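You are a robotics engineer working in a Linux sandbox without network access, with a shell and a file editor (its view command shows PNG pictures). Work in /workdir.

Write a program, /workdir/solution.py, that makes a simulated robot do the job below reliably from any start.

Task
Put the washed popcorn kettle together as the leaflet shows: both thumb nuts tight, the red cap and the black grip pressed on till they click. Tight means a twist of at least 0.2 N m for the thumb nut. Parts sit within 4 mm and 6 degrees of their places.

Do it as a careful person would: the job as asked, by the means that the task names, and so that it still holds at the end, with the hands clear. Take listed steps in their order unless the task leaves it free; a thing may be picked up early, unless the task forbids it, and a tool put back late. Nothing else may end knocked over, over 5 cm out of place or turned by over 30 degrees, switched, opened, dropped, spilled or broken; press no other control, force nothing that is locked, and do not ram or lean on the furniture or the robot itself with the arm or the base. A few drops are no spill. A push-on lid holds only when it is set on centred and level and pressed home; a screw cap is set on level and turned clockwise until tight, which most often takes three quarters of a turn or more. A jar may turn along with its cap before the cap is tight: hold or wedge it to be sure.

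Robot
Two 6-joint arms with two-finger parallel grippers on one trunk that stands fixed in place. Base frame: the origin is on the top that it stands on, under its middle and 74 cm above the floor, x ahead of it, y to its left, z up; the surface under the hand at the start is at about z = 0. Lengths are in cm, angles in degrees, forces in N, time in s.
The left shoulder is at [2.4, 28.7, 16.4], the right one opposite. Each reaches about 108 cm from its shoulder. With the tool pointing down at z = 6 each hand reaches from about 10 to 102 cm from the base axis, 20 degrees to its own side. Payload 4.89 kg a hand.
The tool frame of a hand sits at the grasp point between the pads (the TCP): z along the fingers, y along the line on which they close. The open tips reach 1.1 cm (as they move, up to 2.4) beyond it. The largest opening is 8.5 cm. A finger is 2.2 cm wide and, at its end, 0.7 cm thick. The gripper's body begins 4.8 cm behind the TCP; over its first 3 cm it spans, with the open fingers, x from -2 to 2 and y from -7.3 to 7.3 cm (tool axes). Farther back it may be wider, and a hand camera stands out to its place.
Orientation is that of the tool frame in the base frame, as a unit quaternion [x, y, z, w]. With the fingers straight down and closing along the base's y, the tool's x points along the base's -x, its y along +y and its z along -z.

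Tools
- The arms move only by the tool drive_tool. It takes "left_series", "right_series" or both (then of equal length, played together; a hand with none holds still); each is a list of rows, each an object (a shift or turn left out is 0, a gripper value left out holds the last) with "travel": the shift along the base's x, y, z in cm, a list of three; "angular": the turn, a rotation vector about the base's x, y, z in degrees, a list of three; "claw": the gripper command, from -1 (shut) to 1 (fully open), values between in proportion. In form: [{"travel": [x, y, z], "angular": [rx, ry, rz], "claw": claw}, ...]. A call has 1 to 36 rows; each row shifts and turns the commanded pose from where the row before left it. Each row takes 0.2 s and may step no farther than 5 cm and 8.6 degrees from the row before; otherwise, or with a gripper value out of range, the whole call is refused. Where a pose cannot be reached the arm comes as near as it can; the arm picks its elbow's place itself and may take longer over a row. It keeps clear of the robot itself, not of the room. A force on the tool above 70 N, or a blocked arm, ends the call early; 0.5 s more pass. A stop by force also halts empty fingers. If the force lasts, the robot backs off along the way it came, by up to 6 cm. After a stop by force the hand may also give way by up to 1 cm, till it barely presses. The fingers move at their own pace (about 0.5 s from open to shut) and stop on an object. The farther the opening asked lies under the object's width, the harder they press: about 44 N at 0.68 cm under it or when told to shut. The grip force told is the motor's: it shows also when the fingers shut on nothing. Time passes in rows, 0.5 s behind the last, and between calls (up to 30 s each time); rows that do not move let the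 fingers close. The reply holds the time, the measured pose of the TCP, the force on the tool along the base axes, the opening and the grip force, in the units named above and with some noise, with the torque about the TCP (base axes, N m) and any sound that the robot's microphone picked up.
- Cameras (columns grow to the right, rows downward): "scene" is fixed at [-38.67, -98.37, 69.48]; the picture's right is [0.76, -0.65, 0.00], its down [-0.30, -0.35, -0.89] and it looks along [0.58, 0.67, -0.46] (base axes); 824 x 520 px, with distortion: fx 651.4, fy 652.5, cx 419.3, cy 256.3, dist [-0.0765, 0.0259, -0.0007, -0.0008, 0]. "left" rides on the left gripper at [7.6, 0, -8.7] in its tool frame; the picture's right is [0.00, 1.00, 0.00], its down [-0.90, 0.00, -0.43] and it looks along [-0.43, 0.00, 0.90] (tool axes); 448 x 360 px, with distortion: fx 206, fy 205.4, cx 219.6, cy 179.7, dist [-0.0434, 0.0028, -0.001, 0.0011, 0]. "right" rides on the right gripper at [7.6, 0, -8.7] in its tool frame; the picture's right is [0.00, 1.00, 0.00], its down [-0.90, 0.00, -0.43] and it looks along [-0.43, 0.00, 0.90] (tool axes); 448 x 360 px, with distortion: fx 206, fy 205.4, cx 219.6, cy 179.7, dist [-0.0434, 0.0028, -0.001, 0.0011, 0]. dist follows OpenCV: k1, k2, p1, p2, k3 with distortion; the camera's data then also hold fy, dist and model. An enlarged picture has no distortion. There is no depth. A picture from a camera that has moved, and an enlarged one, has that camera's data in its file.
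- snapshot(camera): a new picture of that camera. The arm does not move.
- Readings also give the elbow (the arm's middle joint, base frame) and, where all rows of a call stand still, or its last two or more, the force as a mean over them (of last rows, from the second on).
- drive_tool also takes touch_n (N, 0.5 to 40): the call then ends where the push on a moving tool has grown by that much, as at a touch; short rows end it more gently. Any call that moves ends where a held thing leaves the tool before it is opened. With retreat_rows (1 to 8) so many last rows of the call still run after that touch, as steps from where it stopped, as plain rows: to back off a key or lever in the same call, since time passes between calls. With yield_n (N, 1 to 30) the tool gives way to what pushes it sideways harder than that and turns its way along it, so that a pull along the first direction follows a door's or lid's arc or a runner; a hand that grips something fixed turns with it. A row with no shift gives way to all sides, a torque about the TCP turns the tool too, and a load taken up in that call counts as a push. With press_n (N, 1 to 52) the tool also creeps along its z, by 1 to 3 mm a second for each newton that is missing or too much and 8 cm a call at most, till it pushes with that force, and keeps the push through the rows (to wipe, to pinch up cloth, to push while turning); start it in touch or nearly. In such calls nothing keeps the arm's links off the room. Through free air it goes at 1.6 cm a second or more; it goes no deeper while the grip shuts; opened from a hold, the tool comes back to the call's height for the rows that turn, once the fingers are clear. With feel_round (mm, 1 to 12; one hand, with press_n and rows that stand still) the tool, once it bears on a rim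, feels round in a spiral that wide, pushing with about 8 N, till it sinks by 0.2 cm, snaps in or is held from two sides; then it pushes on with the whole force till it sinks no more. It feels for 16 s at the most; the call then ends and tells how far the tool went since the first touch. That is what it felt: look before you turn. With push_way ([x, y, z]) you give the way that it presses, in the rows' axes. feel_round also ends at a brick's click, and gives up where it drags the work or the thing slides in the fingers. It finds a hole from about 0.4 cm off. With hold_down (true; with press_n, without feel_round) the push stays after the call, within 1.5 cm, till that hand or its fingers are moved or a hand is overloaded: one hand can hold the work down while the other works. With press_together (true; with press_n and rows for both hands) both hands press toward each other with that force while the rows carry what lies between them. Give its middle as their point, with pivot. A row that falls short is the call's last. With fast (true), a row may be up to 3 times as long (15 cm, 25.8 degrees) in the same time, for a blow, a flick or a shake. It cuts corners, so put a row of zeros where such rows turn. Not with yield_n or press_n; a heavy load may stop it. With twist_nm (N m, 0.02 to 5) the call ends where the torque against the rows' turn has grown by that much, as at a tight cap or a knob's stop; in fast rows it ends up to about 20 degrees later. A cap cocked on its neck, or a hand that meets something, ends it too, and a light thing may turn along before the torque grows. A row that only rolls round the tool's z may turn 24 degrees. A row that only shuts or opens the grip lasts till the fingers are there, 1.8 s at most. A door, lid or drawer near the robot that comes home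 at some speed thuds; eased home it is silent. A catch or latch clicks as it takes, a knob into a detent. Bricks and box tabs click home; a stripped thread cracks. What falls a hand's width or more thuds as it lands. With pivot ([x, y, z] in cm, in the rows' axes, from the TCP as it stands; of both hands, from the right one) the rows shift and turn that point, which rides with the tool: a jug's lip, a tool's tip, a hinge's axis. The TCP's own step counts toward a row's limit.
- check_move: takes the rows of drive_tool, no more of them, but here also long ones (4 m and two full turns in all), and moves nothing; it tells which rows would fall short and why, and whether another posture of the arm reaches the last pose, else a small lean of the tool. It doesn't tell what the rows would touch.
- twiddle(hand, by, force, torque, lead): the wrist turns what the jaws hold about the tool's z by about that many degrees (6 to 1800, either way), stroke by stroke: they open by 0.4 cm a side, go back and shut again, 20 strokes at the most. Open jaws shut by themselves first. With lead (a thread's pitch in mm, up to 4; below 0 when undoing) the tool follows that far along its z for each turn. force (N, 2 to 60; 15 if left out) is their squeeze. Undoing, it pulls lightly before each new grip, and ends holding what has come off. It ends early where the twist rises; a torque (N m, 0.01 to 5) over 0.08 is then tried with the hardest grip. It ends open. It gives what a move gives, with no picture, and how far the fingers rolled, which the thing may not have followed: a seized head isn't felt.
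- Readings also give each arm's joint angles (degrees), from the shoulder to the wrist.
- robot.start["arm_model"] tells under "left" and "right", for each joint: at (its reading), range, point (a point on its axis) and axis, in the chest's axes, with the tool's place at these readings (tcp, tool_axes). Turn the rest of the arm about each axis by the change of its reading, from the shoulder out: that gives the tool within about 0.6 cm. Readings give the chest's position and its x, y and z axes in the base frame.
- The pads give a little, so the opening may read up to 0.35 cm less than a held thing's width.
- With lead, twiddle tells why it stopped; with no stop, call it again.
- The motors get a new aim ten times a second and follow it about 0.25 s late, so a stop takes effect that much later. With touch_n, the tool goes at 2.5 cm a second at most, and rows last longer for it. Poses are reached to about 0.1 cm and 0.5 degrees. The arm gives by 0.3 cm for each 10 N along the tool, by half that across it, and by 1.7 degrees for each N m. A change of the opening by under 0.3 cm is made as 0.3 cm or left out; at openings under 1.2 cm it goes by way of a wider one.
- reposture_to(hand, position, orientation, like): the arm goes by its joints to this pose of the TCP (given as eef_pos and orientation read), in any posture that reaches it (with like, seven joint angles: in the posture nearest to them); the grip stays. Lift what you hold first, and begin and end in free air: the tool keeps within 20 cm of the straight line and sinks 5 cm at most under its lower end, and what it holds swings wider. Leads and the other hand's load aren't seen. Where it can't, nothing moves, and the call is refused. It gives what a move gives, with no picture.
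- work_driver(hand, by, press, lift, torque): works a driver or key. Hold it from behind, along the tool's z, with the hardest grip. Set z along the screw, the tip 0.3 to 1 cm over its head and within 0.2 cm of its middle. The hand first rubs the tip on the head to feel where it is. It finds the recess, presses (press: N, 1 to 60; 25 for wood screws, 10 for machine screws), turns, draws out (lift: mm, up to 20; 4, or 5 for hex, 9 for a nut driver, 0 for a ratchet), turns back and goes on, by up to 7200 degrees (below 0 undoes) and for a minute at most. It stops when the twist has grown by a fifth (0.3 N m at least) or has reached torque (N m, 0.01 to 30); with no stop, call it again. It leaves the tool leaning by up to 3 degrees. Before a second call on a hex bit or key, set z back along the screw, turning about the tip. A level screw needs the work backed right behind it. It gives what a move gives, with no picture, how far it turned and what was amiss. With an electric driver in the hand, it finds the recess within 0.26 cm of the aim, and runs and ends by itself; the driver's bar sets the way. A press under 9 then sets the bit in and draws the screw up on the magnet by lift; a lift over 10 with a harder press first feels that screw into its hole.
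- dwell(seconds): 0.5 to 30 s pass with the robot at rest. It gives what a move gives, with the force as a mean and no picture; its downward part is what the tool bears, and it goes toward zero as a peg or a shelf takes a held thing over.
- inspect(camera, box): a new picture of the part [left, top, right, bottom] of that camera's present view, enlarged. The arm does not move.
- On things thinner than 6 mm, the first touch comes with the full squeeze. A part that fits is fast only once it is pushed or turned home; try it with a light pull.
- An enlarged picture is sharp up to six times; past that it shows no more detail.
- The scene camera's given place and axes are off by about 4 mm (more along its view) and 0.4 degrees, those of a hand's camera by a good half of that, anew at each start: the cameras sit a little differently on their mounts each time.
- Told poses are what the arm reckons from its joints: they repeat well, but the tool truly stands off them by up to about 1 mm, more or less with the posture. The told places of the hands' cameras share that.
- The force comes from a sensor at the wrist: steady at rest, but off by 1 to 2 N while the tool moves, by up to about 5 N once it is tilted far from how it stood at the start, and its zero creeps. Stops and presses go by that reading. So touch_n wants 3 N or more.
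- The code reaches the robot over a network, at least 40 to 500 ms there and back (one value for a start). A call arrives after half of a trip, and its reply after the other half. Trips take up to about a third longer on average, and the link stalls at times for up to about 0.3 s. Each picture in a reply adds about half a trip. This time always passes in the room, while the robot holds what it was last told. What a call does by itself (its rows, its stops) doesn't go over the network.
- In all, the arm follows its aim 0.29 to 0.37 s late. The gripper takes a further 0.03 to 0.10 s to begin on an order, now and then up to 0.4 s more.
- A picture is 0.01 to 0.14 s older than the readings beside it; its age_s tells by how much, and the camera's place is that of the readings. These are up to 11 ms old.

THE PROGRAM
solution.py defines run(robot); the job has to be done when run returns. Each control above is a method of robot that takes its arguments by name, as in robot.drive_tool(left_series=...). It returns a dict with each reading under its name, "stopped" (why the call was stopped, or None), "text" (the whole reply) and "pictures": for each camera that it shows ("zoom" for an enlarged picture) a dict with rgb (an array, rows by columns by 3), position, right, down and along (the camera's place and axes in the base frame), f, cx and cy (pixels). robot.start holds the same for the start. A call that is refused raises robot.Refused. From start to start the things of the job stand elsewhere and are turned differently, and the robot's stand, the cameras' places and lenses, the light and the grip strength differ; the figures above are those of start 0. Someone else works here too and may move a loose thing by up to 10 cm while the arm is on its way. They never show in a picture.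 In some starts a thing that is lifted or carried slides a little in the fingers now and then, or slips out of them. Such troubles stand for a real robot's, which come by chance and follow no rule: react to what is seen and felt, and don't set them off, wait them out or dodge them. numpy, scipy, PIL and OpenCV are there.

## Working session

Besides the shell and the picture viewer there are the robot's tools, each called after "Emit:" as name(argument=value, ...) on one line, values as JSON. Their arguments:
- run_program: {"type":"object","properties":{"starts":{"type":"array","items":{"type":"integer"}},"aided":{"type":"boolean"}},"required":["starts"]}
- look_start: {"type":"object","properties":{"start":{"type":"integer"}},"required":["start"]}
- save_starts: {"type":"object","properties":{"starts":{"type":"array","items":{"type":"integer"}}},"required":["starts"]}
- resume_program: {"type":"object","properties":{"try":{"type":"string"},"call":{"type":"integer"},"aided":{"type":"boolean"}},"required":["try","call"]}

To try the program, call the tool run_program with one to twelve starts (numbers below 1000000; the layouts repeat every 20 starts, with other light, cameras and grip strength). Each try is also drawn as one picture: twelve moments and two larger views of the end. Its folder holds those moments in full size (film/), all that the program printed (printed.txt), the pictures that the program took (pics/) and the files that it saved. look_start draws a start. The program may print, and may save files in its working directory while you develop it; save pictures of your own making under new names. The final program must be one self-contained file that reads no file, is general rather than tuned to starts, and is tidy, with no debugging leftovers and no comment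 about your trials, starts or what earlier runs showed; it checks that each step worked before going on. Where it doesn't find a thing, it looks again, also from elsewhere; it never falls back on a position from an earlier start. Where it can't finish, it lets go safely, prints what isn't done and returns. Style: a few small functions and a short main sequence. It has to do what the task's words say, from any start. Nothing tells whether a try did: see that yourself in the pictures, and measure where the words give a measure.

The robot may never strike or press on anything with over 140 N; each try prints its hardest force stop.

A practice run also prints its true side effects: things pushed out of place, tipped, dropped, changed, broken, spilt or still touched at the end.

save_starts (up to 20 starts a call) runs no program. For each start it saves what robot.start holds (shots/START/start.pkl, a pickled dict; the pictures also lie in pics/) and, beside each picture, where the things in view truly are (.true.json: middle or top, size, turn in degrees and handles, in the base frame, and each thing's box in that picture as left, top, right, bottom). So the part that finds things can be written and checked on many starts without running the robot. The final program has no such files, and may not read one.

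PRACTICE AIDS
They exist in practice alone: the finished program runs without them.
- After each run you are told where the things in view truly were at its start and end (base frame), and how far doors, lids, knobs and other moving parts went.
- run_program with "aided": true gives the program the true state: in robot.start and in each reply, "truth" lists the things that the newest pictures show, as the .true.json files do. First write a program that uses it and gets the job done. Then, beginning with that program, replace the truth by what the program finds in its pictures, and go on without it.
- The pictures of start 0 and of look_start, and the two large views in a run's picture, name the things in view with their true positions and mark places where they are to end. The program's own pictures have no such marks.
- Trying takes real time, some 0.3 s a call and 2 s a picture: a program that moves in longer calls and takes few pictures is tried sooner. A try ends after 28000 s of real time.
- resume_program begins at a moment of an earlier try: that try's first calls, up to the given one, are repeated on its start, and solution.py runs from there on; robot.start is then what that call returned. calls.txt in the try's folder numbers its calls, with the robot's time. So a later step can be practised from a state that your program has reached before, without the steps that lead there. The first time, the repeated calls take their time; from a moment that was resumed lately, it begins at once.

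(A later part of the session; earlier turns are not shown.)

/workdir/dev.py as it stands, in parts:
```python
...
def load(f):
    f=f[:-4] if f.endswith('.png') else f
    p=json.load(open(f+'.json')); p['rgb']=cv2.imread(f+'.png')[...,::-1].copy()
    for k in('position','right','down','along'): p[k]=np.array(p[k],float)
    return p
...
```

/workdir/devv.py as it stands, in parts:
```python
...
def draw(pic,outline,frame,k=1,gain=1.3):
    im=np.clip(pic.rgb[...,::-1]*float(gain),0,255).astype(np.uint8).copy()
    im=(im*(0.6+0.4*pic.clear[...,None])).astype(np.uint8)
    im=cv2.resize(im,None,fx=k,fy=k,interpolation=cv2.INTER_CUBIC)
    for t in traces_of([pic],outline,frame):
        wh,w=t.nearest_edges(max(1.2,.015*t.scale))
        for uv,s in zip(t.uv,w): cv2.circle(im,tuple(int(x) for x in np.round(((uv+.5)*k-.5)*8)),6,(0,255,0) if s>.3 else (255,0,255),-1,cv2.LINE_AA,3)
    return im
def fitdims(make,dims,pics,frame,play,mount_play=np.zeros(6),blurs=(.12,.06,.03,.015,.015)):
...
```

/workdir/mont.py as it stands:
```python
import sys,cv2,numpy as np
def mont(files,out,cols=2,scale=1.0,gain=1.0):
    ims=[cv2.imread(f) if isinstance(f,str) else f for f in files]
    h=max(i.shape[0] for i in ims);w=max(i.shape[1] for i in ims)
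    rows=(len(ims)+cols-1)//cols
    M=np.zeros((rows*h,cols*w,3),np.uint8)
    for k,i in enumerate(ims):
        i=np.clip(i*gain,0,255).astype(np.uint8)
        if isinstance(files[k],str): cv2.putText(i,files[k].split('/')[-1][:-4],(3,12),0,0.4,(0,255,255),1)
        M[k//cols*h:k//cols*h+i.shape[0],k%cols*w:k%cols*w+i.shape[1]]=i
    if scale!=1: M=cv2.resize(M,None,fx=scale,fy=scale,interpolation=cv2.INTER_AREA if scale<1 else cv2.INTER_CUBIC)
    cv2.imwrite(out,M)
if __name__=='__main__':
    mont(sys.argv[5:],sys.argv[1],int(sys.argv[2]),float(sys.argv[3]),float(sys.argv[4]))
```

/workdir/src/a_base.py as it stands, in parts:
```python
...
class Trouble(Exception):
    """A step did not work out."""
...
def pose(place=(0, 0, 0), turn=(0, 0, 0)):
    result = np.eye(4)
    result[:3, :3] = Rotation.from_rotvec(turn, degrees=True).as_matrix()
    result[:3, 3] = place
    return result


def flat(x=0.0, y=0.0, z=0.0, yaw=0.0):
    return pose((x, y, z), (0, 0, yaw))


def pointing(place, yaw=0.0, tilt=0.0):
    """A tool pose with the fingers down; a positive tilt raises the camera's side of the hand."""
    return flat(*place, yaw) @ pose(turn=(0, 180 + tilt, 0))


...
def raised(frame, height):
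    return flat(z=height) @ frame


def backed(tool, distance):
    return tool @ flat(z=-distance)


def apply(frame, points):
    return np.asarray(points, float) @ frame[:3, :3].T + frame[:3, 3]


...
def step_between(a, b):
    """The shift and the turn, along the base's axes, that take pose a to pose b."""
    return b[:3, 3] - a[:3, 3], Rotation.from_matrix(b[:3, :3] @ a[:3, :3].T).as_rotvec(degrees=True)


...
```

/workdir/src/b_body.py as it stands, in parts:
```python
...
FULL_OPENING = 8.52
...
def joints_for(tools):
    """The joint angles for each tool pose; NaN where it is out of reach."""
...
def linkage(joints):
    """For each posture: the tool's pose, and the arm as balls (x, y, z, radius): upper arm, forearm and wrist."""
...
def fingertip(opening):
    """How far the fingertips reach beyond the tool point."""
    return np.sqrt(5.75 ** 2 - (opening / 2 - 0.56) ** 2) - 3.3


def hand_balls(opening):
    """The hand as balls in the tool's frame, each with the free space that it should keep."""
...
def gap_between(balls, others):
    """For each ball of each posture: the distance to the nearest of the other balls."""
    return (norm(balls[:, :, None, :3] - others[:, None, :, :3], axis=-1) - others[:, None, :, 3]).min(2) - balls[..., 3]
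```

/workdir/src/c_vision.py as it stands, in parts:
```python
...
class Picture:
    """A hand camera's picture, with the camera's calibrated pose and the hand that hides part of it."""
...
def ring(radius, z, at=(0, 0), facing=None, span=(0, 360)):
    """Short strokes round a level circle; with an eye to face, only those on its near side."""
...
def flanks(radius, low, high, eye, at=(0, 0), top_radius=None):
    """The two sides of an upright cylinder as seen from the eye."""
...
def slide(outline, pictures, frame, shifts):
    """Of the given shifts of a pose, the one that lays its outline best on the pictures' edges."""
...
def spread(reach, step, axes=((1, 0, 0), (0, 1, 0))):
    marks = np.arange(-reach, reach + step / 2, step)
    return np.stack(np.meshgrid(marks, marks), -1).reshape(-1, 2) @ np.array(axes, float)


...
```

```bash
cd /workdir && cat > src/f_arm.py <<'E'


# ---------------------------------------------------------------- moving an arm

class Arm:
    """One arm: its readings, its camera, and ways that keep clear of the room's things."""

    def __init__(self, robot, side, room):
        self.robot, self.side, self.room = robot, side, room
        self.mirror = np.diag([1, -1 if side == "left" else 1, 1, 1])
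        self.mount = np.eye(4)      # correction of the camera's told pose
        self.kettle = None          # the shell's pose as this arm finds it
        self.part = None            # what the hand holds
        self.hold = None            # the held part's pose in the tool's frame
        self.read(robot.start)
        self.aim = self.tool

    def read(self, reply):
        value = lambda name: np.array(reply[f"{self.side}_{name}"], float)
        self.tool = pose(value("eef_pos"), Rotation.from_quat(value("orientation")).as_rotvec(degrees=True))
        self.opening, self.force, self.torque = float(value("width")), value("force"), value("wrist_torque")
        self.reply = reply
        return reply

    def balls(self, tools, opening):
        """The arm, and the hand with its load, as balls in the base frame; the free space that the hand's need."""
        _, groups = linkage(joints_for(self.mirror @ tools @ self.mirror))
        hand = hand_balls(opening)
        if self.part:
            cloud = self.part.kind.cloud
            hand = np.vstack([hand, [(*point, 0.1, 0.3) for point in apply(self.hold, cloud[::len(cloud) // 40])]])
        places = hand[:, :3] @ tools[:, :3, :3].transpose(0, 2, 1) + tools[:, None, :3, 3]
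        return [group @ self.mirror for group in groups] + [np.insert(places, 3, hand[:, 3], axis=2)], hand[:, 4]

    def gaps(self, tools, opening, obstacles):
        """For each tool pose the free space round each ball of the arm (negative out of reach), and what each needs."""
        (upper, fore, wrist, hand), need = self.balls(np.array(tools), opening)
        other = next(arm for arm in self.room.arms if arm is not self)
        balls = np.concatenate([upper[:, 6:], fore, wrist, hand], 1)
        gaps = np.full(balls.shape[:2], -9.0)
        fine = np.isfinite(balls).all((1, 2))
        balls, upper, fore, hand = balls[fine], upper[fine], fore[fine], hand[fine]
        nearest = obstacles.query(balls[..., :3], distance_upper_bound=10)[0]
        free = np.min([nearest, balls[..., 2] + 0.4, self.room.wall - balls[..., 1]], 0) - balls[..., 3]
        free = np.minimum(free, gap_between(balls, np.concatenate(other.balls(other.tool[None], other.opening)[0], 1)) - 2)
        outer, own = wrist.shape[1] + hand.shape[1], hand.shape[1]
        free[:, -outer:] = np.minimum(free[:, -outer:], gap_between(balls[:, -outer:], upper) - 1.5)
        free[:, -own:] = np.minimum(free[:, -own:], gap_between(hand, fore))
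        gaps[fine] = free
        return gaps, np.concatenate([np.full(gaps.shape[1] - own, 2.5), need])

    def crowding(self, tools, opening, obstacles):
        """For each tool pose: 0 with room to spare, 1 where something would be touched, more where it is out of reach."""
        gaps, need = self.gaps(tools, opening, obstacles)
        return np.maximum(1 - (gaps / need).min(1), 0)

    def ways_to(self, goal):
        """Ways to the goal, the plainest first, each as a list of tool poses."""
        start, end = ends = joints_for(self.mirror @ np.array([self.aim, goal]) @ self.mirror)
        random = np.random.default_rng(0)
        for attempt in range(400):
            rise = 2 * attempt if attempt < 12 else random.uniform(0, 25)
            lifted = [raised(tool, rise) if attempt % 2 else backed(tool, rise) for tool in (self.aim, goal)]
            vias = joints_for(self.mirror @ np.array(lifted) @ self.mirror)
            vias = np.where(np.isnan(vias), ends, vias)
            detour = [vias.mean(0) + random.normal(0, min(attempt / 4, 30), 6)] if attempt >= 12 else []
            stops = [start, vias[0], *detour, vias[1], end]
            counts = [int(np.ceil(np.abs((b - a) / (3, 3, 4, 6, 6, 7)).max())) for a, b in zip(stops, stops[1:])]
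            legs = [np.linspace(a, b, n, endpoint=False) for a, b, n in zip(stops, stops[1:], counts)]
            yield self.mirror @ linkage(np.vstack([*legs, end]))[0] @ self.mirror

    def travel(self, goal, then=None, ignore=()):
        """Go to the goal clear of everything; only if the arm could go on from there to the pose then."""
        obstacles, refusals = self.room.obstacles(ignore), 0
        if np.isnan(joints_for(self.mirror @ np.array([self.aim, goal]) @ self.mirror)).any():
            raise Trouble(f"the {self.side} arm can't reach there")
        for way in self.ways_to(goal):
            gaps, need = self.gaps(way, self.opening, obstacles)
            if (gaps >= np.minimum(np.maximum(need, 2), np.minimum(gaps[0], gaps[-1]) * 0.9 - 0.1)).all():
                checked = [*way[::len(way) // 30 + 1], goal, goal if then is None else then]
                rows = [self.row(*step_between(a, b)) for a, b in zip([self.aim] + checked, checked)]
                if "every row is in reach" in self.robot.check_move(**{f"{self.side}_series": rows})["text"]:
                    if self.move(*way[1:], goal)["stopped"] or norm(step_between(self.tool, goal)[0]) > 1.5:
                        raise Trouble(f"the {self.side} arm was stopped on its way")
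                    return
                refusals += 1
                if refusals > 5:
                    break
        raise Trouble(f"the {self.side} arm has no free way")

    @staticmethod
    def row(shift, turn):
        return {"travel": shift.tolist(), "angular": turn.tolist()}

    def drive(self, rows, **options):
        return self.read(self.robot.drive_tool(**{f"{self.side}_series": rows}, **options))

    def move(self, *stops, pace=4.0, **options):
        """Go in straight lines through these tool poses, at so many cm a row."""
        rows = []
        for a, b in zip((self.aim,) + stops, stops):
            shift, turn = step_between(a, b)
            count = int(np.ceil(max(norm(shift) / pace, norm(turn) / 8.4, 0.01)))
            rows += [self.row(shift / count, turn / count)] * count
        for first in range(0, len(rows), 36):
            if self.drive(rows[first:first + 36], **options)["stopped"]:
                break
        self.aim = self.tool if self.reply["stopped"] or norm(self.tool[:3, 3] - stops[-1][:3, 3]) > 1.5 else stops[-1]
        return self.reply

    def settle(self, goal):
        """Go to a near pose and take out what the arm is still off by."""
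        self.move(goal, goal, pace=1.5)
        for _ in range(3):
            shift, turn = step_between(self.tool, goal)
            if norm(shift) < 0.04 and norm(turn) < 0.3:
                break
            self.drive([self.row(shift, turn), self.row(0 * shift, 0 * turn)])

    def jaws(self, opening):
        self.drive([{"claw": float(np.clip(2 * opening / FULL_OPENING - 1, -1, 1))}])
        return self.opening

    def picture(self, around=None):
        """A picture from the hand's camera: the whole view, or enlarged round these points."""
        hidden = [apply(self.tool, block) for block in finger_blocks(self.opening)]
        if around is None:
            return Picture(self.robot.snapshot(camera=self.side)["pictures"][self.side], self.mount, hidden)
        lens = self.robot.start["pictures"][self.side]
        told = np.column_stack([lens[key] for key in ("right", "down", "along", "position")])
        first = Arm(self.robot, self.side, self.room).tool
        seen = apply(inv(self.tool @ inv(first) @ np.vstack([told, (0, 0, 0, 1)]) @ self.mount), around)
        uv = lens["f"] * seen[:, :2] / np.maximum(seen[:, 2:], 1) + (lens["cx"], lens["cy"])
        size = np.array(lens["rgb"].shape[1::-1])
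        half = size / 2 * np.clip(1.1 * (np.ptp(uv, axis=0) / size).max(), 1 / 6, 1)
        middle = np.clip((uv.min(0) + uv.max(0)) / 2, half, size - half)
        box = [int(round(edge)) for edge in (*(middle - half), *(middle + half))]
        return Picture(self.robot.inspect(camera=self.side, box=box)["pictures"]["zoom"], self.mount, hidden)


class Room:
    """What is known of the table: the things on it and the wall beside it."""

    def __init__(self, robot):
        self.things, self.wall = [], 57.0
        self.arms = [Arm(robot, side, self) for side in ("right", "left")]

    def obstacles(self, ignore=()):
        held = [arm.part for arm in self.arms]
        clouds = [apply(thing.pose, thing.kind.cloud) for thing in self.things if thing not in held and thing not in ignore]
        return cKDTree(np.vstack([STAND] + clouds))
E
cat >> src/b_body.py <<'E'
def finger_blocks(opening):
    """The corners of the blocks that the fingers fill, in the tool's frame."""
    half, tip = opening / 2, fingertip(opening)
    spans = [((-1.2, 1.2), (half - 0.08, half + 0.95), (tip - 4, tip + 0.08)),
             ((-1.45, 1.45), (half + 0.5, half + 1.7), (tip - 6, tip - 2.2)),
             ((-2.05, 2.05), (half + 0.1, half + 3.3), (-7.5, tip - 4.2))]
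    return [np.array([(x, side * y, z) for x in xs for y in ys for z in zs]) for xs, ys, zs in spans for side in (1, -1)]


E
cat > src/d_parts.py <<'E'


# ---------------------------------------------------------------- the parts

def drum(radius, low, high, at=(0, 0)):
    """Points on an upright cylinder's wall."""
    return np.vstack([ring(radius, z, at)[:, 0] for z in np.linspace(low, high, int(high - low) + 2)])


def block(low, high, step=0.8):
    return np.stack(np.meshgrid(*[np.linspace(a, b, int((b - a) / step) + 2) for a, b in zip(low, high)]), -1).reshape(-1, 3)


STAND = np.vstack([drum(6, 0, 7.5, (-3, 0)), drum(4, 7, 11, (-3, 0)), block((-13, -5, 10), (8.5, 5, 14.5), 1.5),
                   apply(pose((-1, 0, 12), (0, -15, 0)), drum(3.5, 0, 86)[::7])])


class Kind:
    def __init__(self, name, cloud): self.name, self.cloud = name, cloud

class Thing:
    def __init__(self, kind, frame): self.kind, self.pose = kind, frame

KINDS = {k.name: k for k in [
 Kind("kettle shell", np.vstack([drum(8.8, 0, 7), block((-1.3, 8.4, 6), (1.3, 11.7, 9)), block((-1.3, -11.7, 6), (1.3, -8.4, 9)), drum(.3, 9, 12.3, (0, 10.4)), drum(.3, 9, 12.3, (0, -10.4)), block((-14.5, -1.2, 5.5), (-8.5, 1.2, 6.5)), drum(.4, 6.5, 8.9, (-13.2, 0))])),
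 Kind("inner pot", drum(8, 0, 8.2)),
 Kind("stirrer", np.vstack([drum(.4, 0, 12.5), block((-6.8, 0, .3), (6.8, 0, .3)), block((0, -6.8, .3), (0, 6.8, .3))])),
 Kind("crossbar", block((-11.8, -1.5, 0), (11.8, 1.5, .5))),
 Kind("wooden rest", block((-7.5, -3.5, 0), (7.5, 3.5, 1.4))),
 Kind("half lid", block((-8, -3.3, 0), (8, 3.3, 3))),
 Kind("spacer", drum(.9, 0, 1.6)), Kind("shaft bush", drum(.9, 0, 1.4)), Kind("thumb nut", drum(1.3, 0, 1.5)), Kind("shaft cap", drum(1, 0, 1.7)),
 Kind("drive gear", drum(2.5, 0, 1.6)), Kind("handle grip", block((-1.4, -3.5, 0), (1.4, 3.5, 2.8))),
 Kind("kettle leaflet", np.vstack([apply(pose((0, -9.65, 0), (-25, 0, 0)), block((-21, 0, 0), (21, 0, 29.2), 1.2)), block((-21, -9, 0), (21, 9.6, 0), 3)])),
]}
E
cat > build.py <<'E'
"""build.py [exp.py] [state.pkl]: src/*.py (+ experiment) -> solution.py"""
import glob,sys,base64,zlib
txt=''.join(open(f).read() for f in sorted(glob.glob('/workdir/src/*.py')))
if len(sys.argv)>1:
    txt+='\n'+open('/workdir/exp/common.py').read()
    if len(sys.argv)>2: txt+='\nSTATE=%r\n'%base64.b64encode(zlib.compress(open(sys.argv[2],'rb').read()))
    txt+='\n'+open(sys.argv[1]).read()
open('/workdir/solution.py','w').write(txt); compile(txt,'solution.py','exec')
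E
mkdir -p exp; cat > exp/common.py <<'E'
import pickle,json,base64,zlib,time
np.set_printoptions(suppress=True,linewidth=200,precision=2)
def six(T): return np.concatenate([T[:3,3],Rotation.from_matrix(T[:3,:3]).as_rotvec(degrees=True)]).round(2)
class Spy:
    "counts calls, keeps the truth"
    def __init__(s,robot): s.r=robot; s.start=robot.start; s.Refused=robot.Refused; s.n=0; s.truth=robot.start.get('truth',[]); s.loud=False
    def __getattr__(s,name):
        def call(**k):
            s.n+=1; r=getattr(s.r,name)(**k)
            if r.get('truth'): s.truth=r['truth']
            if s.loud and name not in('snapshot','inspect'): print('   #%d'%s.n,name,{a:b for a,b in k.items() if 'series' not in a},'->',r['text'][:s.loud].replace('\n',' | '))
            return r
        return call
E
python3 - <<'E'
import json
L=json.load(open('/workdir/layouts.json'))
open('/workdir/exp/lay.py','w').write('LAY=%r\n'%L)
E
cat > /tmp/e1.py <<'E'
def from_layout(robot,room):
    tr=robot.start['truth']
    lf=[t for t in tr if t['name']=='kettle leaflet'][0]
    lay=min(LAY.values(),key=lambda l:min(norm(np.subtract(t['c'],lf['centre']))+abs(t['yaw']-lf['yaw']) for t in l if t['name']=='kettle leaflet'))
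    for t in lay:
        x,y,z=t['c']; n=t['name']; f=flat(x,y,1.4 if n=='crossbar' else 0,t['yaw'])
        if n=='kettle shell': f=flat(x+2.8,y); room.wall=y+64.5; K=f
        room.things.append(Thing(KINDS[n],f))
    return K
def best(arm,tools,room):
    c=arm.crowding(tools,arm.opening,room.obstacles())+np.arange(len(tools))*1e-3
    return tools[int(c.argmin())],c.min()
def run(robot):
    robot=Spy(robot); room=Room(robot); K=from_layout(robot,room); R,L=room.arms
    park={R:pointing((38,-55,42),0),L:pointing((40,36,42),-20)}
    for a in room.arms: a.move(raised(a.tool,42-a.tool[2,3]))
    for a in room.arms: a.travel(park[a])
    for a in room.arms:
        out=[]; t0=time.process_time()
        for yaw,tilt,h in [(0,0,15),(90,0,15),(-90,0,15),(180,0,15),(0,25,18),(180,30,20),(90,40,22),(-90,40,22),(90,-20,18),(0,-20,18)]:
            T=backed(K@pointing((0,0,2),yaw,tilt),h)
            c=a.crowding([T],a.opening,room.obstacles())[0]
            if c>.5: print('skip',yaw,tilt,c); continue
            try: a.travel(T)
            except Trouble as e: print(e); continue
            e0=np.concatenate(step_between(a.tool,T)); a.settle(T); print(a.side,yaw,tilt,e0,np.concatenate(step_between(a.tool,T)))
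            pics=[a.picture(apply(K,drum(6.6,2,2)))]
            for P in([0,10.4,11.5],[0,-10.4,11.5],[-13.2,0,8]):
                pics.append(a.picture(apply(K,P)+block((-1.5,)*3,(1.5,)*3,9)))
            out.append((a.tool,[p.data for p in pics]))
        pickle.dump((K,out),open(a.side+'.pkl','wb')); a.travel(park[a]); print('cpu',time.process_time()-t0)
E
cat exp/lay.py /tmp/e1.py > exp/e1.py; python3 build.py exp/e1.py
```

```text
(no output)
```

Emit:
run_program(starts=[40,42,45], aided=true)

```text
start 40: the program ran to its end; ended at 247 s after 186 calls; force stops 0; side effects: none; picture: runs/013_start40/film.png
truly, at the start (base frame, cm): inner pot middle [54.0, 12.7, 4.1], turned -177.0 degrees; stirrer middle [29.0, -25.0, 6.3], turned -65.0 degrees; crossbar middle [46.3, -32.7, 1.7], turned -91.0 degrees; spacer middle [34.2, -45.7, 0.8], turned 179.0 degrees; half lid middle [21.1, 32.3, 1.5], turned -81.0 degrees; spacer middle [17.4, -18.5, 0.8], turned 4.0 degrees; half lid middle [36.2, 25.0, 1.5], turned -83.0 degrees; shaft bush middle [36.5, -39.2, 0.7], turned 169.0 degrees; drive gear middle [35.5, 45.9, 0.8], turned 143.0 degrees; thumb nut middle [26.9, -37.7, 0.8], turned -99.0 degrees; shaft cap middle [28.6, -46.0, 0.9], turned 119.0 degrees; handle grip middle [15.3, 5.6, 1.3], turned 49.0 degrees; kettle leaflet middle [62.4, -26.1, 13.3], turned -92.0 degrees; wooden rest middle [46.3, -32.7, 0.7], turned -91.0 degrees; kettle shell middle [32.2, -2.0, 6.2], turned -90.0 degrees
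truly, at the end (base frame, cm): inner pot middle [54.0, 12.7, 4.1], turned -177.0 degrees; stirrer middle [29.0, -25.0, 6.3], turned -65.0 degrees; crossbar middle [46.3, -32.7, 1.7], turned -91.0 degrees; spacer middle [34.2, -45.7, 0.8], turned 179.0 degrees; half lid middle [21.1, 32.3, 1.5], turned -81.0 degrees; spacer middle [17.4, -18.5, 0.8], turned 4.0 degrees; half lid middle [36.2, 25.0, 1.5], turned -83.0 degrees; shaft bush middle [36.5, -39.2, 0.7], turned 169.0 degrees; drive gear middle [35.5, 45.9, 0.8], turned 143.0 degrees; thumb nut middle [26.9, -37.7, 0.8], turned -99.0 degrees; shaft cap middle [28.6, -46.0, 0.9], turned 119.0 degrees; handle grip middle [15.3, 5.6, 1.3], turned 49.0 degrees
right 0 0 [-0.05 -0.07  0.02  0.   -0.11  0.  ] [-0.04 -0.05  0.01  0.46  0.34  0.  ]
right 90 0 [-0.03 -0.09  0.02 -0.49  0.32  0.16] [-0.02 -0.    0.03  0.08 -0.08  0.16]
right -90 0 [ 0.    0.    0.04 -0.   -0.32  0.16] [-0.01  0.01  0.06  0.   -0.32  0.08]
right 180 0 [ 0.08  0.    0.08 -0.11  0.    0.23] [-0.03 -0.01 -0.02 -0.11  0.   -0.23]
right 0 25 [-0.11 -0.03 -0.02 -0.02 -0.07 -0.11] [-0.01  0.   -0.03 -0.05 -0.07 -0.22]
right 180 30 [ 0.03 -0.03  0.01 -0.11  0.02 -0.03] [ 0.01 -0.03  0.01 -0.14  0.02  0.08]
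skip 90 40 1.8254288681212754
right -90 40 [ 0.02 -0.02 -0.01  0.05 -0.31  0.15] [ 0.02 -0.02  0.    0.05 -0.26 -0.01]
right 90 -20 [-0.01 -0.07 -0.02 -0.2  -0.03  0.16] [ 0.   -0.06 -0.03  0.21 -0.04 -0.25]
right 0 -20 [ 0.04 -0.02  0.04 -0.09  0.04 -0.13] [-0.01 -0.07 -0.01  0.41  0.04  0.31]
cpu 1.2010493800000002
left 0 0 [ 0.03  0.02  0.01 -0.    0.11  0.23] [ 0.01  0.    0.    0.11 -0.    0.23]
left 90 0 [ 0.01  0.02  0.02  0.   -0.   -0.  ] [ 0.01  0.02  0.02 -0.    0.    0.08]
left -90 0 [ 0.02  0.06  0.05  0.08 -0.24 -0.16] [ 0.03 -0.02 -0.07  0.08  0.24 -0.16]
left 180 0 [ 0.03  0.   -0.05  0.23 -0.11 -0.23] [ 0.01 -0.02 -0.04  0.23  0.    0.34]
left 0 25 [-0.08  0.03 -0.04 -0.11  0.18  0.02] [ 0.01  0.03  0.03 -0.1   0.18 -0.45]
left 180 30 [ 0.05  0.05  0.05 -0.05 -0.09 -0.25] [-0.    0.06 -0.05 -0.06  0.27  0.22]
left 90 40 [-0.08  0.04 -0.08  0.13 -0.17  0.24] [-0.08 -0.06 -0.06  0.1   0.37  0.3 ]
left -90 40 [-0.01 -0.05  0.01  0.13 -0.44  0.27] [-0.01 -0.04  0.02 -0.02  0.12  0.13]
left 90 -20 [-0.01 -0.03 -0.04  0.05 -0.23 -0.12] [ 0.   -0.03 -0.03  0.13 -0.15 -0.11]
left 0 -20 [ 0.04  0.04 -0.04  0.06  0.04 -0.34] [ 0.06 -0.05 -0.03  0.09 -0.08  0.13]
cpu 1.31212451

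start 42: the program crashed; ended at 0 s after 0 calls; force stops 0; side effects: none; picture: runs/013_start42/film.png
truly, at the start (base frame, cm): inner pot middle [53.8, 26.6, 4.1], turned 84.0 degrees; stirrer middle [24.5, -26.9, 6.3], turned -11.0 degrees; crossbar middle [44.9, -22.3, 1.7], turned -85.0 degrees; spacer middle [4.2, -26.2, 0.8], turned 118.0 degrees; half lid middle [33.6, 24.7, 1.5], turned 99.0 degrees; spacer middle [37.3, -26.2, 0.8], turned -18.0 degrees; half lid middle [43.1, 43.2, 1.5], turned 164.0 degrees; shaft bush middle [22.7, -46.8, 0.7], turned 66.0 degrees; thumb nut middle [28.3, -40.5, 0.8], turned -166.0 degrees; thumb nut middle [33.2, -11.9, 0.8], turned -82.0 degrees; shaft cap middle [33.8, -42.3, 0.9], turned 128.0 degrees; handle grip middle [11.0, 12.7, 1.3], turned 116.0 degrees; pod stand leaflet middle [88.6, 32.0, 13.3], turned 90.0 degrees
truly, at the end (base frame, cm): inner pot middle [53.8, 26.6, 4.1], turned 84.0 degrees; stirrer middle [24.5, -26.9, 6.3], turned -11.0 degrees; crossbar middle [44.9, -22.3, 1.7], turned -85.0 degrees; spacer middle [4.2, -26.2, 0.8], turned 118.0 degrees; half lid middle [33.6, 24.7, 1.5], turned 99.0 degrees; spacer middle [37.3, -26.2, 0.8], turned -18.0 degrees; half lid middle [43.1, 43.2, 1.5], turned 164.0 degrees; shaft bush middle [22.7, -46.8, 0.7], turned 66.0 degrees; thumb nut middle [28.3, -40.5, 0.8], turned -166.0 degrees; thumb nut middle [33.2, -11.9, 0.8], turned -82.0 degrees; shaft cap middle [33.8, -42.3, 0.9], turned 128.0 degrees; handle grip middle [11.0, 12.7, 1.3], turned 116.0 degrees; pod stand leaflet middle [88.6, 32.0, 13.3], turned 90.0 degrees
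Traceback (most recent call last):
  File "solution.py", line 525, in run
    robot=Spy(robot); room=Room(robot); K=from_layout(robot,room); R,L=room.arms
                                          ~~~~~~~~~~~^^^^^^^^^^^^
  File "solution.py", line 514, in from_layout
    lf=[t for t in tr if t['name']=='kettle leaflet'][0]
       ~~~~~~~~~~~~~~~~~~~~~~~~~~~~~~~~~~~~~~~~~~~~~~^^^
IndexError: list index out of range

start 45: the program crashed; ended at 0 s after 0 calls; force stops 0; side effects: none; picture: runs/013_start45/film.png
truly, at the start (base frame, cm): inner pot middle [55.8, 8.1, 4.1], turned -80.0 degrees; stirrer middle [22.0, -41.2, 6.3], turned 166.0 degrees; crossbar middle [40.3, -29.9, 1.7], turned -90.0 degrees; spacer middle [45.7, -46.4, 0.8], turned -165.0 degrees; half lid middle [7.3, 27.2, 1.5], turned -155.0 degrees; spacer middle [20.7, -27.3, 0.8], turned 98.0 degrees; half lid middle [27.3, 20.8, 1.5], turned -79.0 degrees; shaft bush middle [31.9, -56.7, 0.7], turned 76.0 degrees; drive gear middle [40.0, 31.9, 0.8], turned 169.0 degrees; thumb nut middle [20.0, -58.3, 0.8], turned -86.0 degrees; thumb nut middle [28.2, -27.3, 0.8], turned -11.0 degrees; shaft cap middle [42.0, -8.0, 0.9], turned 80.0 degrees; handle grip middle [20.0, 39.1, 1.3], turned -20.0 degrees; kettle leaflet middle [59.7, -24.8, 13.3], turned -90.0 degrees; pod stand leaflet middle [83.6, 27.0, 13.3], turned 90.0 degrees; lungo pod carton middle [80.5, -35.0, 5.0], turned 88.0 degrees
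truly, at the end (base frame, cm): inner pot middle [55.8, 8.1, 4.1], turned -80.0 degrees; stirrer middle [22.0, -41.2, 6.3], turned 166.0 degrees; crossbar middle [40.3, -29.9, 1.7], turned -90.0 degrees; spacer middle [45.7, -46.4, 0.8], turned -165.0 degrees; half lid middle [7.3, 27.2, 1.5], turned -155.0 degrees; spacer middle [20.7, -27.3, 0.8], turned 98.0 degrees; half lid middle [27.3, 20.8, 1.5], turned -79.0 degrees; shaft bush middle [31.9, -56.7, 0.7], turned 76.0 degrees; drive gear middle [40.0, 31.9, 0.8], turned 169.0 degrees; thumb nut middle [20.0, -58.3, 0.8], turned -86.0 degrees; thumb nut middle [28.2, -27.3, 0.8], turned -11.0 degrees; shaft cap middle [42.0, -8.0, 0.9], turned 80.0 degrees; handle grip middle [20.0, 39.1, 1.3], turned -20.0 degrees; kettle leaflet middle [59.7, -24.8, 13.3], turned -90.0 degrees; pod stand leaflet middle [83.6, 27.0, 13.3], turned 90.0 degrees; lungo pod carton middle [80.5, -35.0, 5.0], turned 88.0 degrees
Traceback (most recent call last):
  File "solution.py", line 525, in run
    robot=Spy(robot); room=Room(robot); K=from_layout(robot,room); R,L=room.arms
                                          ~~~~~~~~~~~^^^^^^^^^^^^
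  File "solution.py", line 519, in from_layout
    room.things.append(Thing(KINDS[n],f))
                             ~~~~~^^^
KeyError: 'ristretto pod carton'
```

```bash
cd /workdir && python3 - <<'E'
s=open('/tmp/e1.py').read()
i=s.index('def from_layout'); j=s.index('def best')
new='''def from_layout(robot,room):
    tr=robot.start['truth']
    lay=max(LAY.values(),key=lambda l:sum(any(norm(np.subtract(t['c'],u['centre']))<.2 for t in l) for u in tr))
    for t in lay:
        x,y,z=t['c']; n=t['name']; f=flat(x,y,1.4 if n=='crossbar' else 0,t['yaw'])
        if n=='kettle shell': f=flat(x+2.8,y); room.wall=y+64.5; K=f
        if n in KINDS: room.things.append(Thing(KINDS[n],f))
    return K
'''
s=s[:i]+new+s[j:]
s=s.replace("; print(a.side,yaw,tilt,e0,np.concatenate(step_between(a.tool,T)))","")
open('/tmp/e1.py','w').write(s)
E
cat exp/lay.py /tmp/e1.py > exp/e1.py; python3 build.py exp/e1.py
```

```text
(no output)
```

Emit:
run_program(starts=[42,45], aided=true)

```text
start 42: the program ran to its end; ended at 239 s after 191 calls; force stops 0; side effects: none; picture: runs/014_start42/film.png
truly, at the start (base frame, cm): inner pot middle [53.8, 26.6, 4.1], turned 84.0 degrees; stirrer middle [24.5, -26.9, 6.3], turned -11.0 degrees; crossbar middle [44.9, -22.3, 1.7], turned -85.0 degrees; spacer middle [4.2, -26.2, 0.8], turned 118.0 degrees; half lid middle [33.6, 24.7, 1.5], turned 99.0 degrees; spacer middle [37.3, -26.2, 0.8], turned -18.0 degrees; half lid middle [43.1, 43.2, 1.5], turned 164.0 degrees; shaft bush middle [22.7, -46.8, 0.7], turned 66.0 degrees; thumb nut middle [28.3, -40.5, 0.8], turned -166.0 degrees; thumb nut middle [33.2, -11.9, 0.8], turned -82.0 degrees; shaft cap middle [33.8, -42.3, 0.9], turned 128.0 degrees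; handle grip middle [11.0, 12.7, 1.3], turned 116.0 degrees; pod stand leaflet middle [88.6, 32.0, 13.3], turned 90.0 degrees
truly, at the end (base frame, cm): inner pot middle [53.8, 26.6, 4.1], turned 84.0 degrees; stirrer middle [24.5, -26.9, 6.3], turned -11.0 degrees; crossbar middle [44.9, -22.3, 1.7], turned -85.0 degrees; half lid middle [33.6, 24.7, 1.5], turned 99.0 degrees; spacer middle [37.3, -26.2, 0.8], turned -18.0 degrees; half lid middle [43.1, 43.2, 1.5], turned 164.0 degrees; shaft bush middle [22.7, -46.8, 0.7], turned 66.0 degrees; drive gear middle [22.6, 48.4, 0.8], turned 87.0 degrees; thumb nut middle [28.3, -40.5, 0.8], turned -166.0 degrees; thumb nut middle [33.2, -11.9, 0.8], turned -82.0 degrees; shaft cap middle [33.8, -42.3, 0.9], turned 128.0 degrees; handle grip middle [11.0, 12.7, 1.3], turned 116.0 degrees
skip 90 40 1.9647630817973318
cpu 1.23348849
cpu 1.3054767000000003

start 45: the program ran to its end; ended at 265 s after 211 calls; force stops 0; side effects: none; picture: runs/014_start45/film.png
truly, at the start (base frame, cm): inner pot middle [55.8, 8.1, 4.1], turned -80.0 degrees; stirrer middle [22.0, -41.2, 6.3], turned 166.0 degrees; crossbar middle [40.3, -29.9, 1.7], turned -90.0 degrees; spacer middle [45.7, -46.4, 0.8], turned -165.0 degrees; half lid middle [7.3, 27.2, 1.5], turned -155.0 degrees; spacer middle [20.7, -27.3, 0.8], turned 98.0 degrees; half lid middle [27.3, 20.8, 1.5], turned -79.0 degrees; shaft bush middle [31.9, -56.7, 0.7], turned 76.0 degrees; drive gear middle [40.0, 31.9, 0.8], turned 169.0 degrees; thumb nut middle [20.0, -58.3, 0.8], turned -86.0 degrees; thumb nut middle [28.2, -27.3, 0.8], turned -11.0 degrees; shaft cap middle [42.0, -8.0, 0.9], turned 80.0 degrees; handle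 grip middle [20.0, 39.1, 1.3], turned -20.0 degrees; kettle leaflet middle [59.7, -24.8, 13.3], turned -90.0 degrees; pod stand leaflet middle [83.6, 27.0, 13.3], turned 90.0 degrees; lungo pod carton middle [80.5, -35.0, 5.0], turned 88.0 degrees
truly, at the end (base frame, cm): inner pot middle [55.8, 8.1, 4.1], turned -80.0 degrees; stirrer middle [22.0, -41.2, 6.3], turned 166.0 degrees; crossbar middle [40.3, -29.9, 1.7], turned -90.0 degrees; spacer middle [45.7, -46.4, 0.8], turned -165.0 degrees; half lid middle [7.3, 27.2, 1.5], turned -155.0 degrees; spacer middle [20.7, -27.3, 0.8], turned 98.0 degrees; shaft bush middle [31.9, -56.7, 0.7], turned 76.0 degrees; drive gear middle [40.0, 31.9, 0.8], turned 169.0 degrees; thumb nut middle [20.0, -58.3, 0.8], turned -86.0 degrees; thumb nut middle [28.2, -27.3, 0.8], turned -11.0 degrees; shaft cap middle [42.0, -8.0, 0.9], turned 80.0 degrees; handle grip middle [20.0, 39.1, 1.3], turned -20.0 degrees
cpu 2.4372920590000002
cpu 1.2821291489999997
```

```bash
cd /workdir && sed -i "s/\[a-e\]_\*/*_*/" devv.py && cat > /tmp/t.py <<'E'
exec(open('/workdir/devv.py').read())
def rings(d): return lambda eye:[r[seen(r,eye)] if 0 else r for r in [ring(x+s*d[3],0) for x in d[:3] for s in(-1,1)]]
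def ringsv(eye,d=(2.34,4.34,6.335,.125)):
    S=np.vstack([ring(x+s*d[3],0) for x in d[:3] for s in(-1,1)]); P=S[:,0]; at=P+(eye-P)*(5/eye[2])
    return [S[norm(at[:,:2],axis=1)<8.1]]
ims=[]
for run in ['013_start40','014_start42','014_start45']:
  for side in('right','left'):
    K,out=pickle.load(open(f'runs/{run}/{side}.pkl','rb'))
    pics=[Picture(p[0],hand=[apply(T,b) for b in finger_blocks(8.52)]) for T,p in out]
    f=raised(K,2)
    f,found=fit(ringsv,pics,f,(.5,.5,.5,0,0,0),blurs=(.2,.12,.06),mount_play=[.3,.3,.3,.3,.3,.3])
    f,d,m,res=fitdims(lambda d:(lambda eye:ringsv(eye,d)),[2.34,4.34,6.335,.125],pics,f,(.5,.5,.5,.5,.5,0),[.3]*6,blurs=(.03,.015,.015))
    told=Picture(out[0][1][0]).pose; mount=inv(told)@pics[0].pose
    print(run,side,six(inv(K)@f),d,six(mount),res.round(3))
    pickle.dump((f,mount),open(f'runs/{run}/{side}_cal.pkl','wb'))
    if len(ims)<8: ims+=[draw(p,ringsv,f) for p in pics[:8]]
mont(ims,'/tmp/a.png',4)
E
python3 /tmp/t.py
```

```text
013_start40 right [-0.021  0.022  2.234 -0.03   0.109  0.   ] [2.362 4.373 6.384 0.132] [ 0.056  0.018 -0.113  0.059  0.285 -0.641] [0.01  0.017 0.009 0.012 0.008 0.013 0.006 0.01  0.018]
013_start40 left [-0.023  0.017  2.209  0.014  0.109  0.   ] [2.355 4.361 6.366 0.123] [ 0.001  0.079  0.109  0.083 -0.005 -0.269] [0.008 0.008 0.011 0.005 0.014 0.01  0.017 0.008 0.01  0.007]
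014_start42 right [-0.016 -0.017  2.194 -0.002  0.126 -0.   ] [2.342 4.337 6.33  0.131] [ 0.181 -0.201  0.089 -0.141 -0.492  0.281] [0.005 0.008 0.005 0.006 0.006 0.012 0.014 0.012 0.017]
014_start42 left [ 0.099 -0.037  2.254 -0.029 -0.042 -0.   ] [2.342 4.336 6.33  0.137] [ 0.136  0.056 -0.331 -0.09  -0.671  0.572] [0.014 0.009 0.015 0.009 0.016 0.029 0.05  0.012 0.01  0.023]
014_start45 right [-0.061 -0.001  2.223  0.061  0.228  0.   ] [2.351 4.352 6.354 0.131] [-0.136 -0.035  0.271  0.137  0.193 -0.002] [0.008 0.007 0.011 0.007 0.016 0.008 0.01  0.008 0.016 0.012]
014_start45 left [-0.061  0.028  2.253  0.108  0.162 -0.   ] [2.357 4.363 6.37  0.125] [-0.025 -0.016 -0.004  0.276 -0.228  0.315] [0.01  0.009 0.008 0.011 0.01  0.021 0.022 0.007 0.014 0.011]
```

View /tmp/a.png

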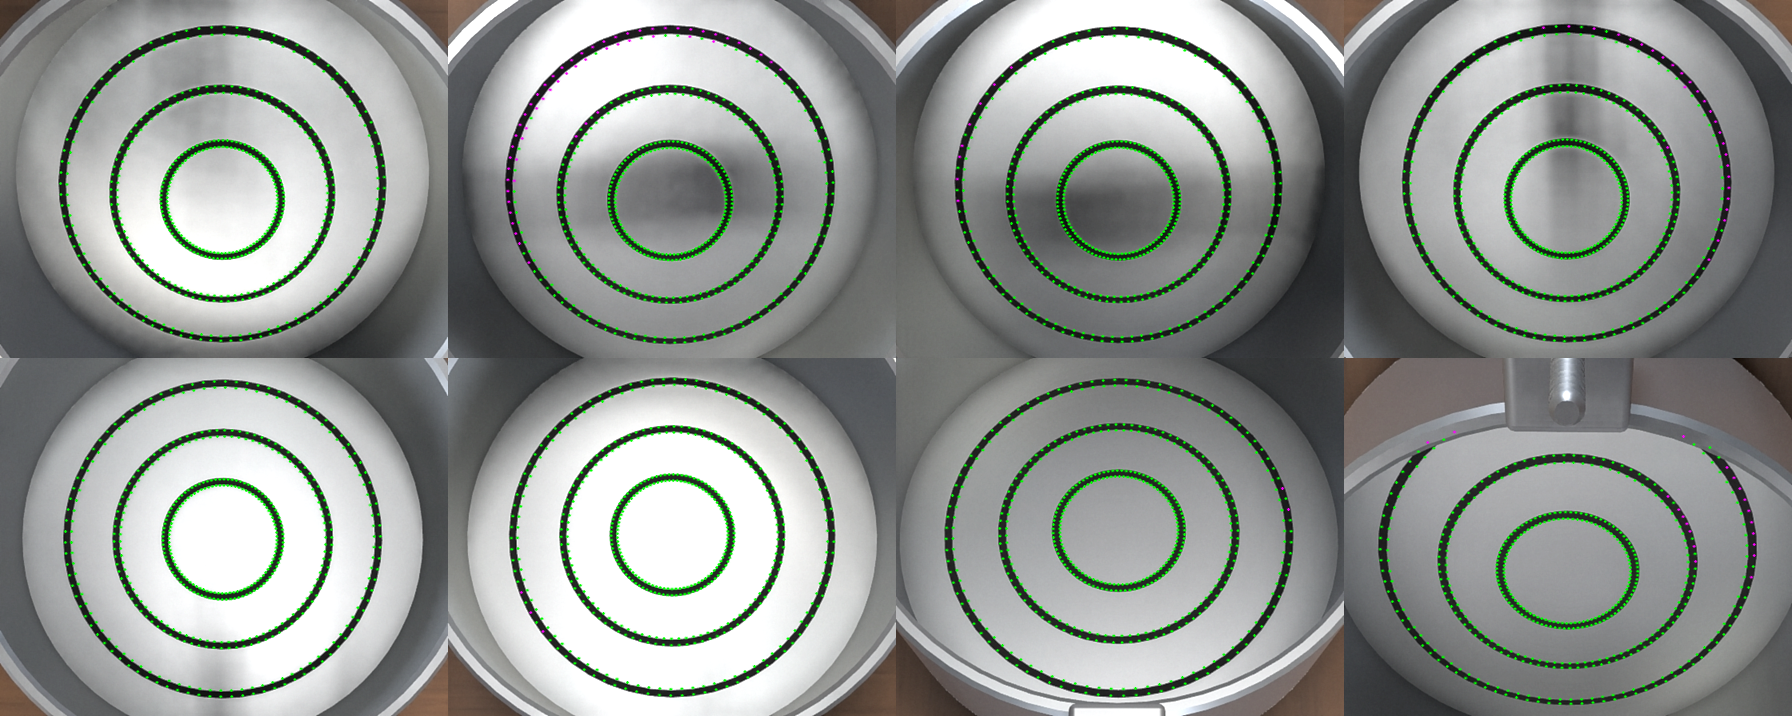

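```bash
cd /workdir && cat > /tmp/t.py <<'E'
exec(open('/workdir/devv.py').read())
def post(d,low): return lambda eye:[ring(d[0],0),flanks(d[1],-low,-.2,eye)]
ims=[]
for run in ['013_start40','014_start42','014_start45']:
  for side in('right','left'):
    K,out=pickle.load(open(f'runs/{run}/{side}.pkl','rb')); f,mount=pickle.load(open(f'runs/{run}/{side}_cal.pkl','rb'))
    K=flat(*f[:2,3]); o=[]
    for i,P,d,low in[(1,(0,10.4,12.3),(.2,.3),2.5),(2,(0,-10.4,12.3),(.2,.3),2.5),(3,(-13.2,0,8.9),(.28,.4),1.8)]:
        pics=[Picture(p[i],mount,hand=[apply(T,b) for b in finger_blocks(8.52)]) for T,p in out]
        g=slide(post(d,low),pics,K@flat(*P),spread(.4,.04))
        g,found=fit(post(d,low),pics,g,(.3,.3,.3,0,0,0),blurs=(.06,.03,.015))
        g,dd,m,res=fitdims(lambda d:post(d,low),d,pics,g,(.5,.5,.5,0,0,0),blurs=(.03,.015))
        o+=[six(inv(K)@g)[:3],dd,round(found,2)]
        if len(ims)<15: ims+=[draw(p,post(dd,low),g) for p in pics[:5]]
    print(run,side,*o)
mont(ims,'/tmp/a.png',5,.8)
E
python3 /tmp/t.py
```

```text
013_start40 right [-0.086 10.488 12.4  ] [0.205 0.303] 0.73 [  0.096 -10.462  12.423] [0.209 0.296] 0.63 [-13.088  -0.12    9.11 ] [0.285 0.401] 0.69
013_start40 left [-0.011 10.438 12.374] [0.205 0.304] 0.79 [  0.029 -10.44   12.369] [0.206 0.303] 0.77 [-13.046  -0.024   9.078] [0.288 0.401] 0.69
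014_start42 right [ 0.115 10.376 12.293] [0.201 0.299] 0.75 [ -0.094 -10.393  12.282] [0.201 0.298] 0.74 [-12.964   0.11    9.032] [0.282 0.396] 0.7
014_start42 left [ 0.191 10.369 12.346] [0.202 0.298] 0.58 [ -0.181 -10.396  12.366] [0.199 0.296] 0.52 [-13.041   0.273   8.961] [0.297 0.4  ] 0.48
014_start45 right [ 0.019 10.431 12.346] [0.2   0.299] 0.83 [  0.036 -10.43   12.328] [0.202 0.3  ] 0.87 [-13.017  -0.019   8.832] [0.305 0.398] 0.61
014_start45 left [ 0.076 10.441 12.42 ] [0.204 0.301] 0.72 [ -0.037 -10.446  12.421] [0.201 0.302] 0.71 [-13.047   0.049   8.903] [0.316 0.396] 0.59
```

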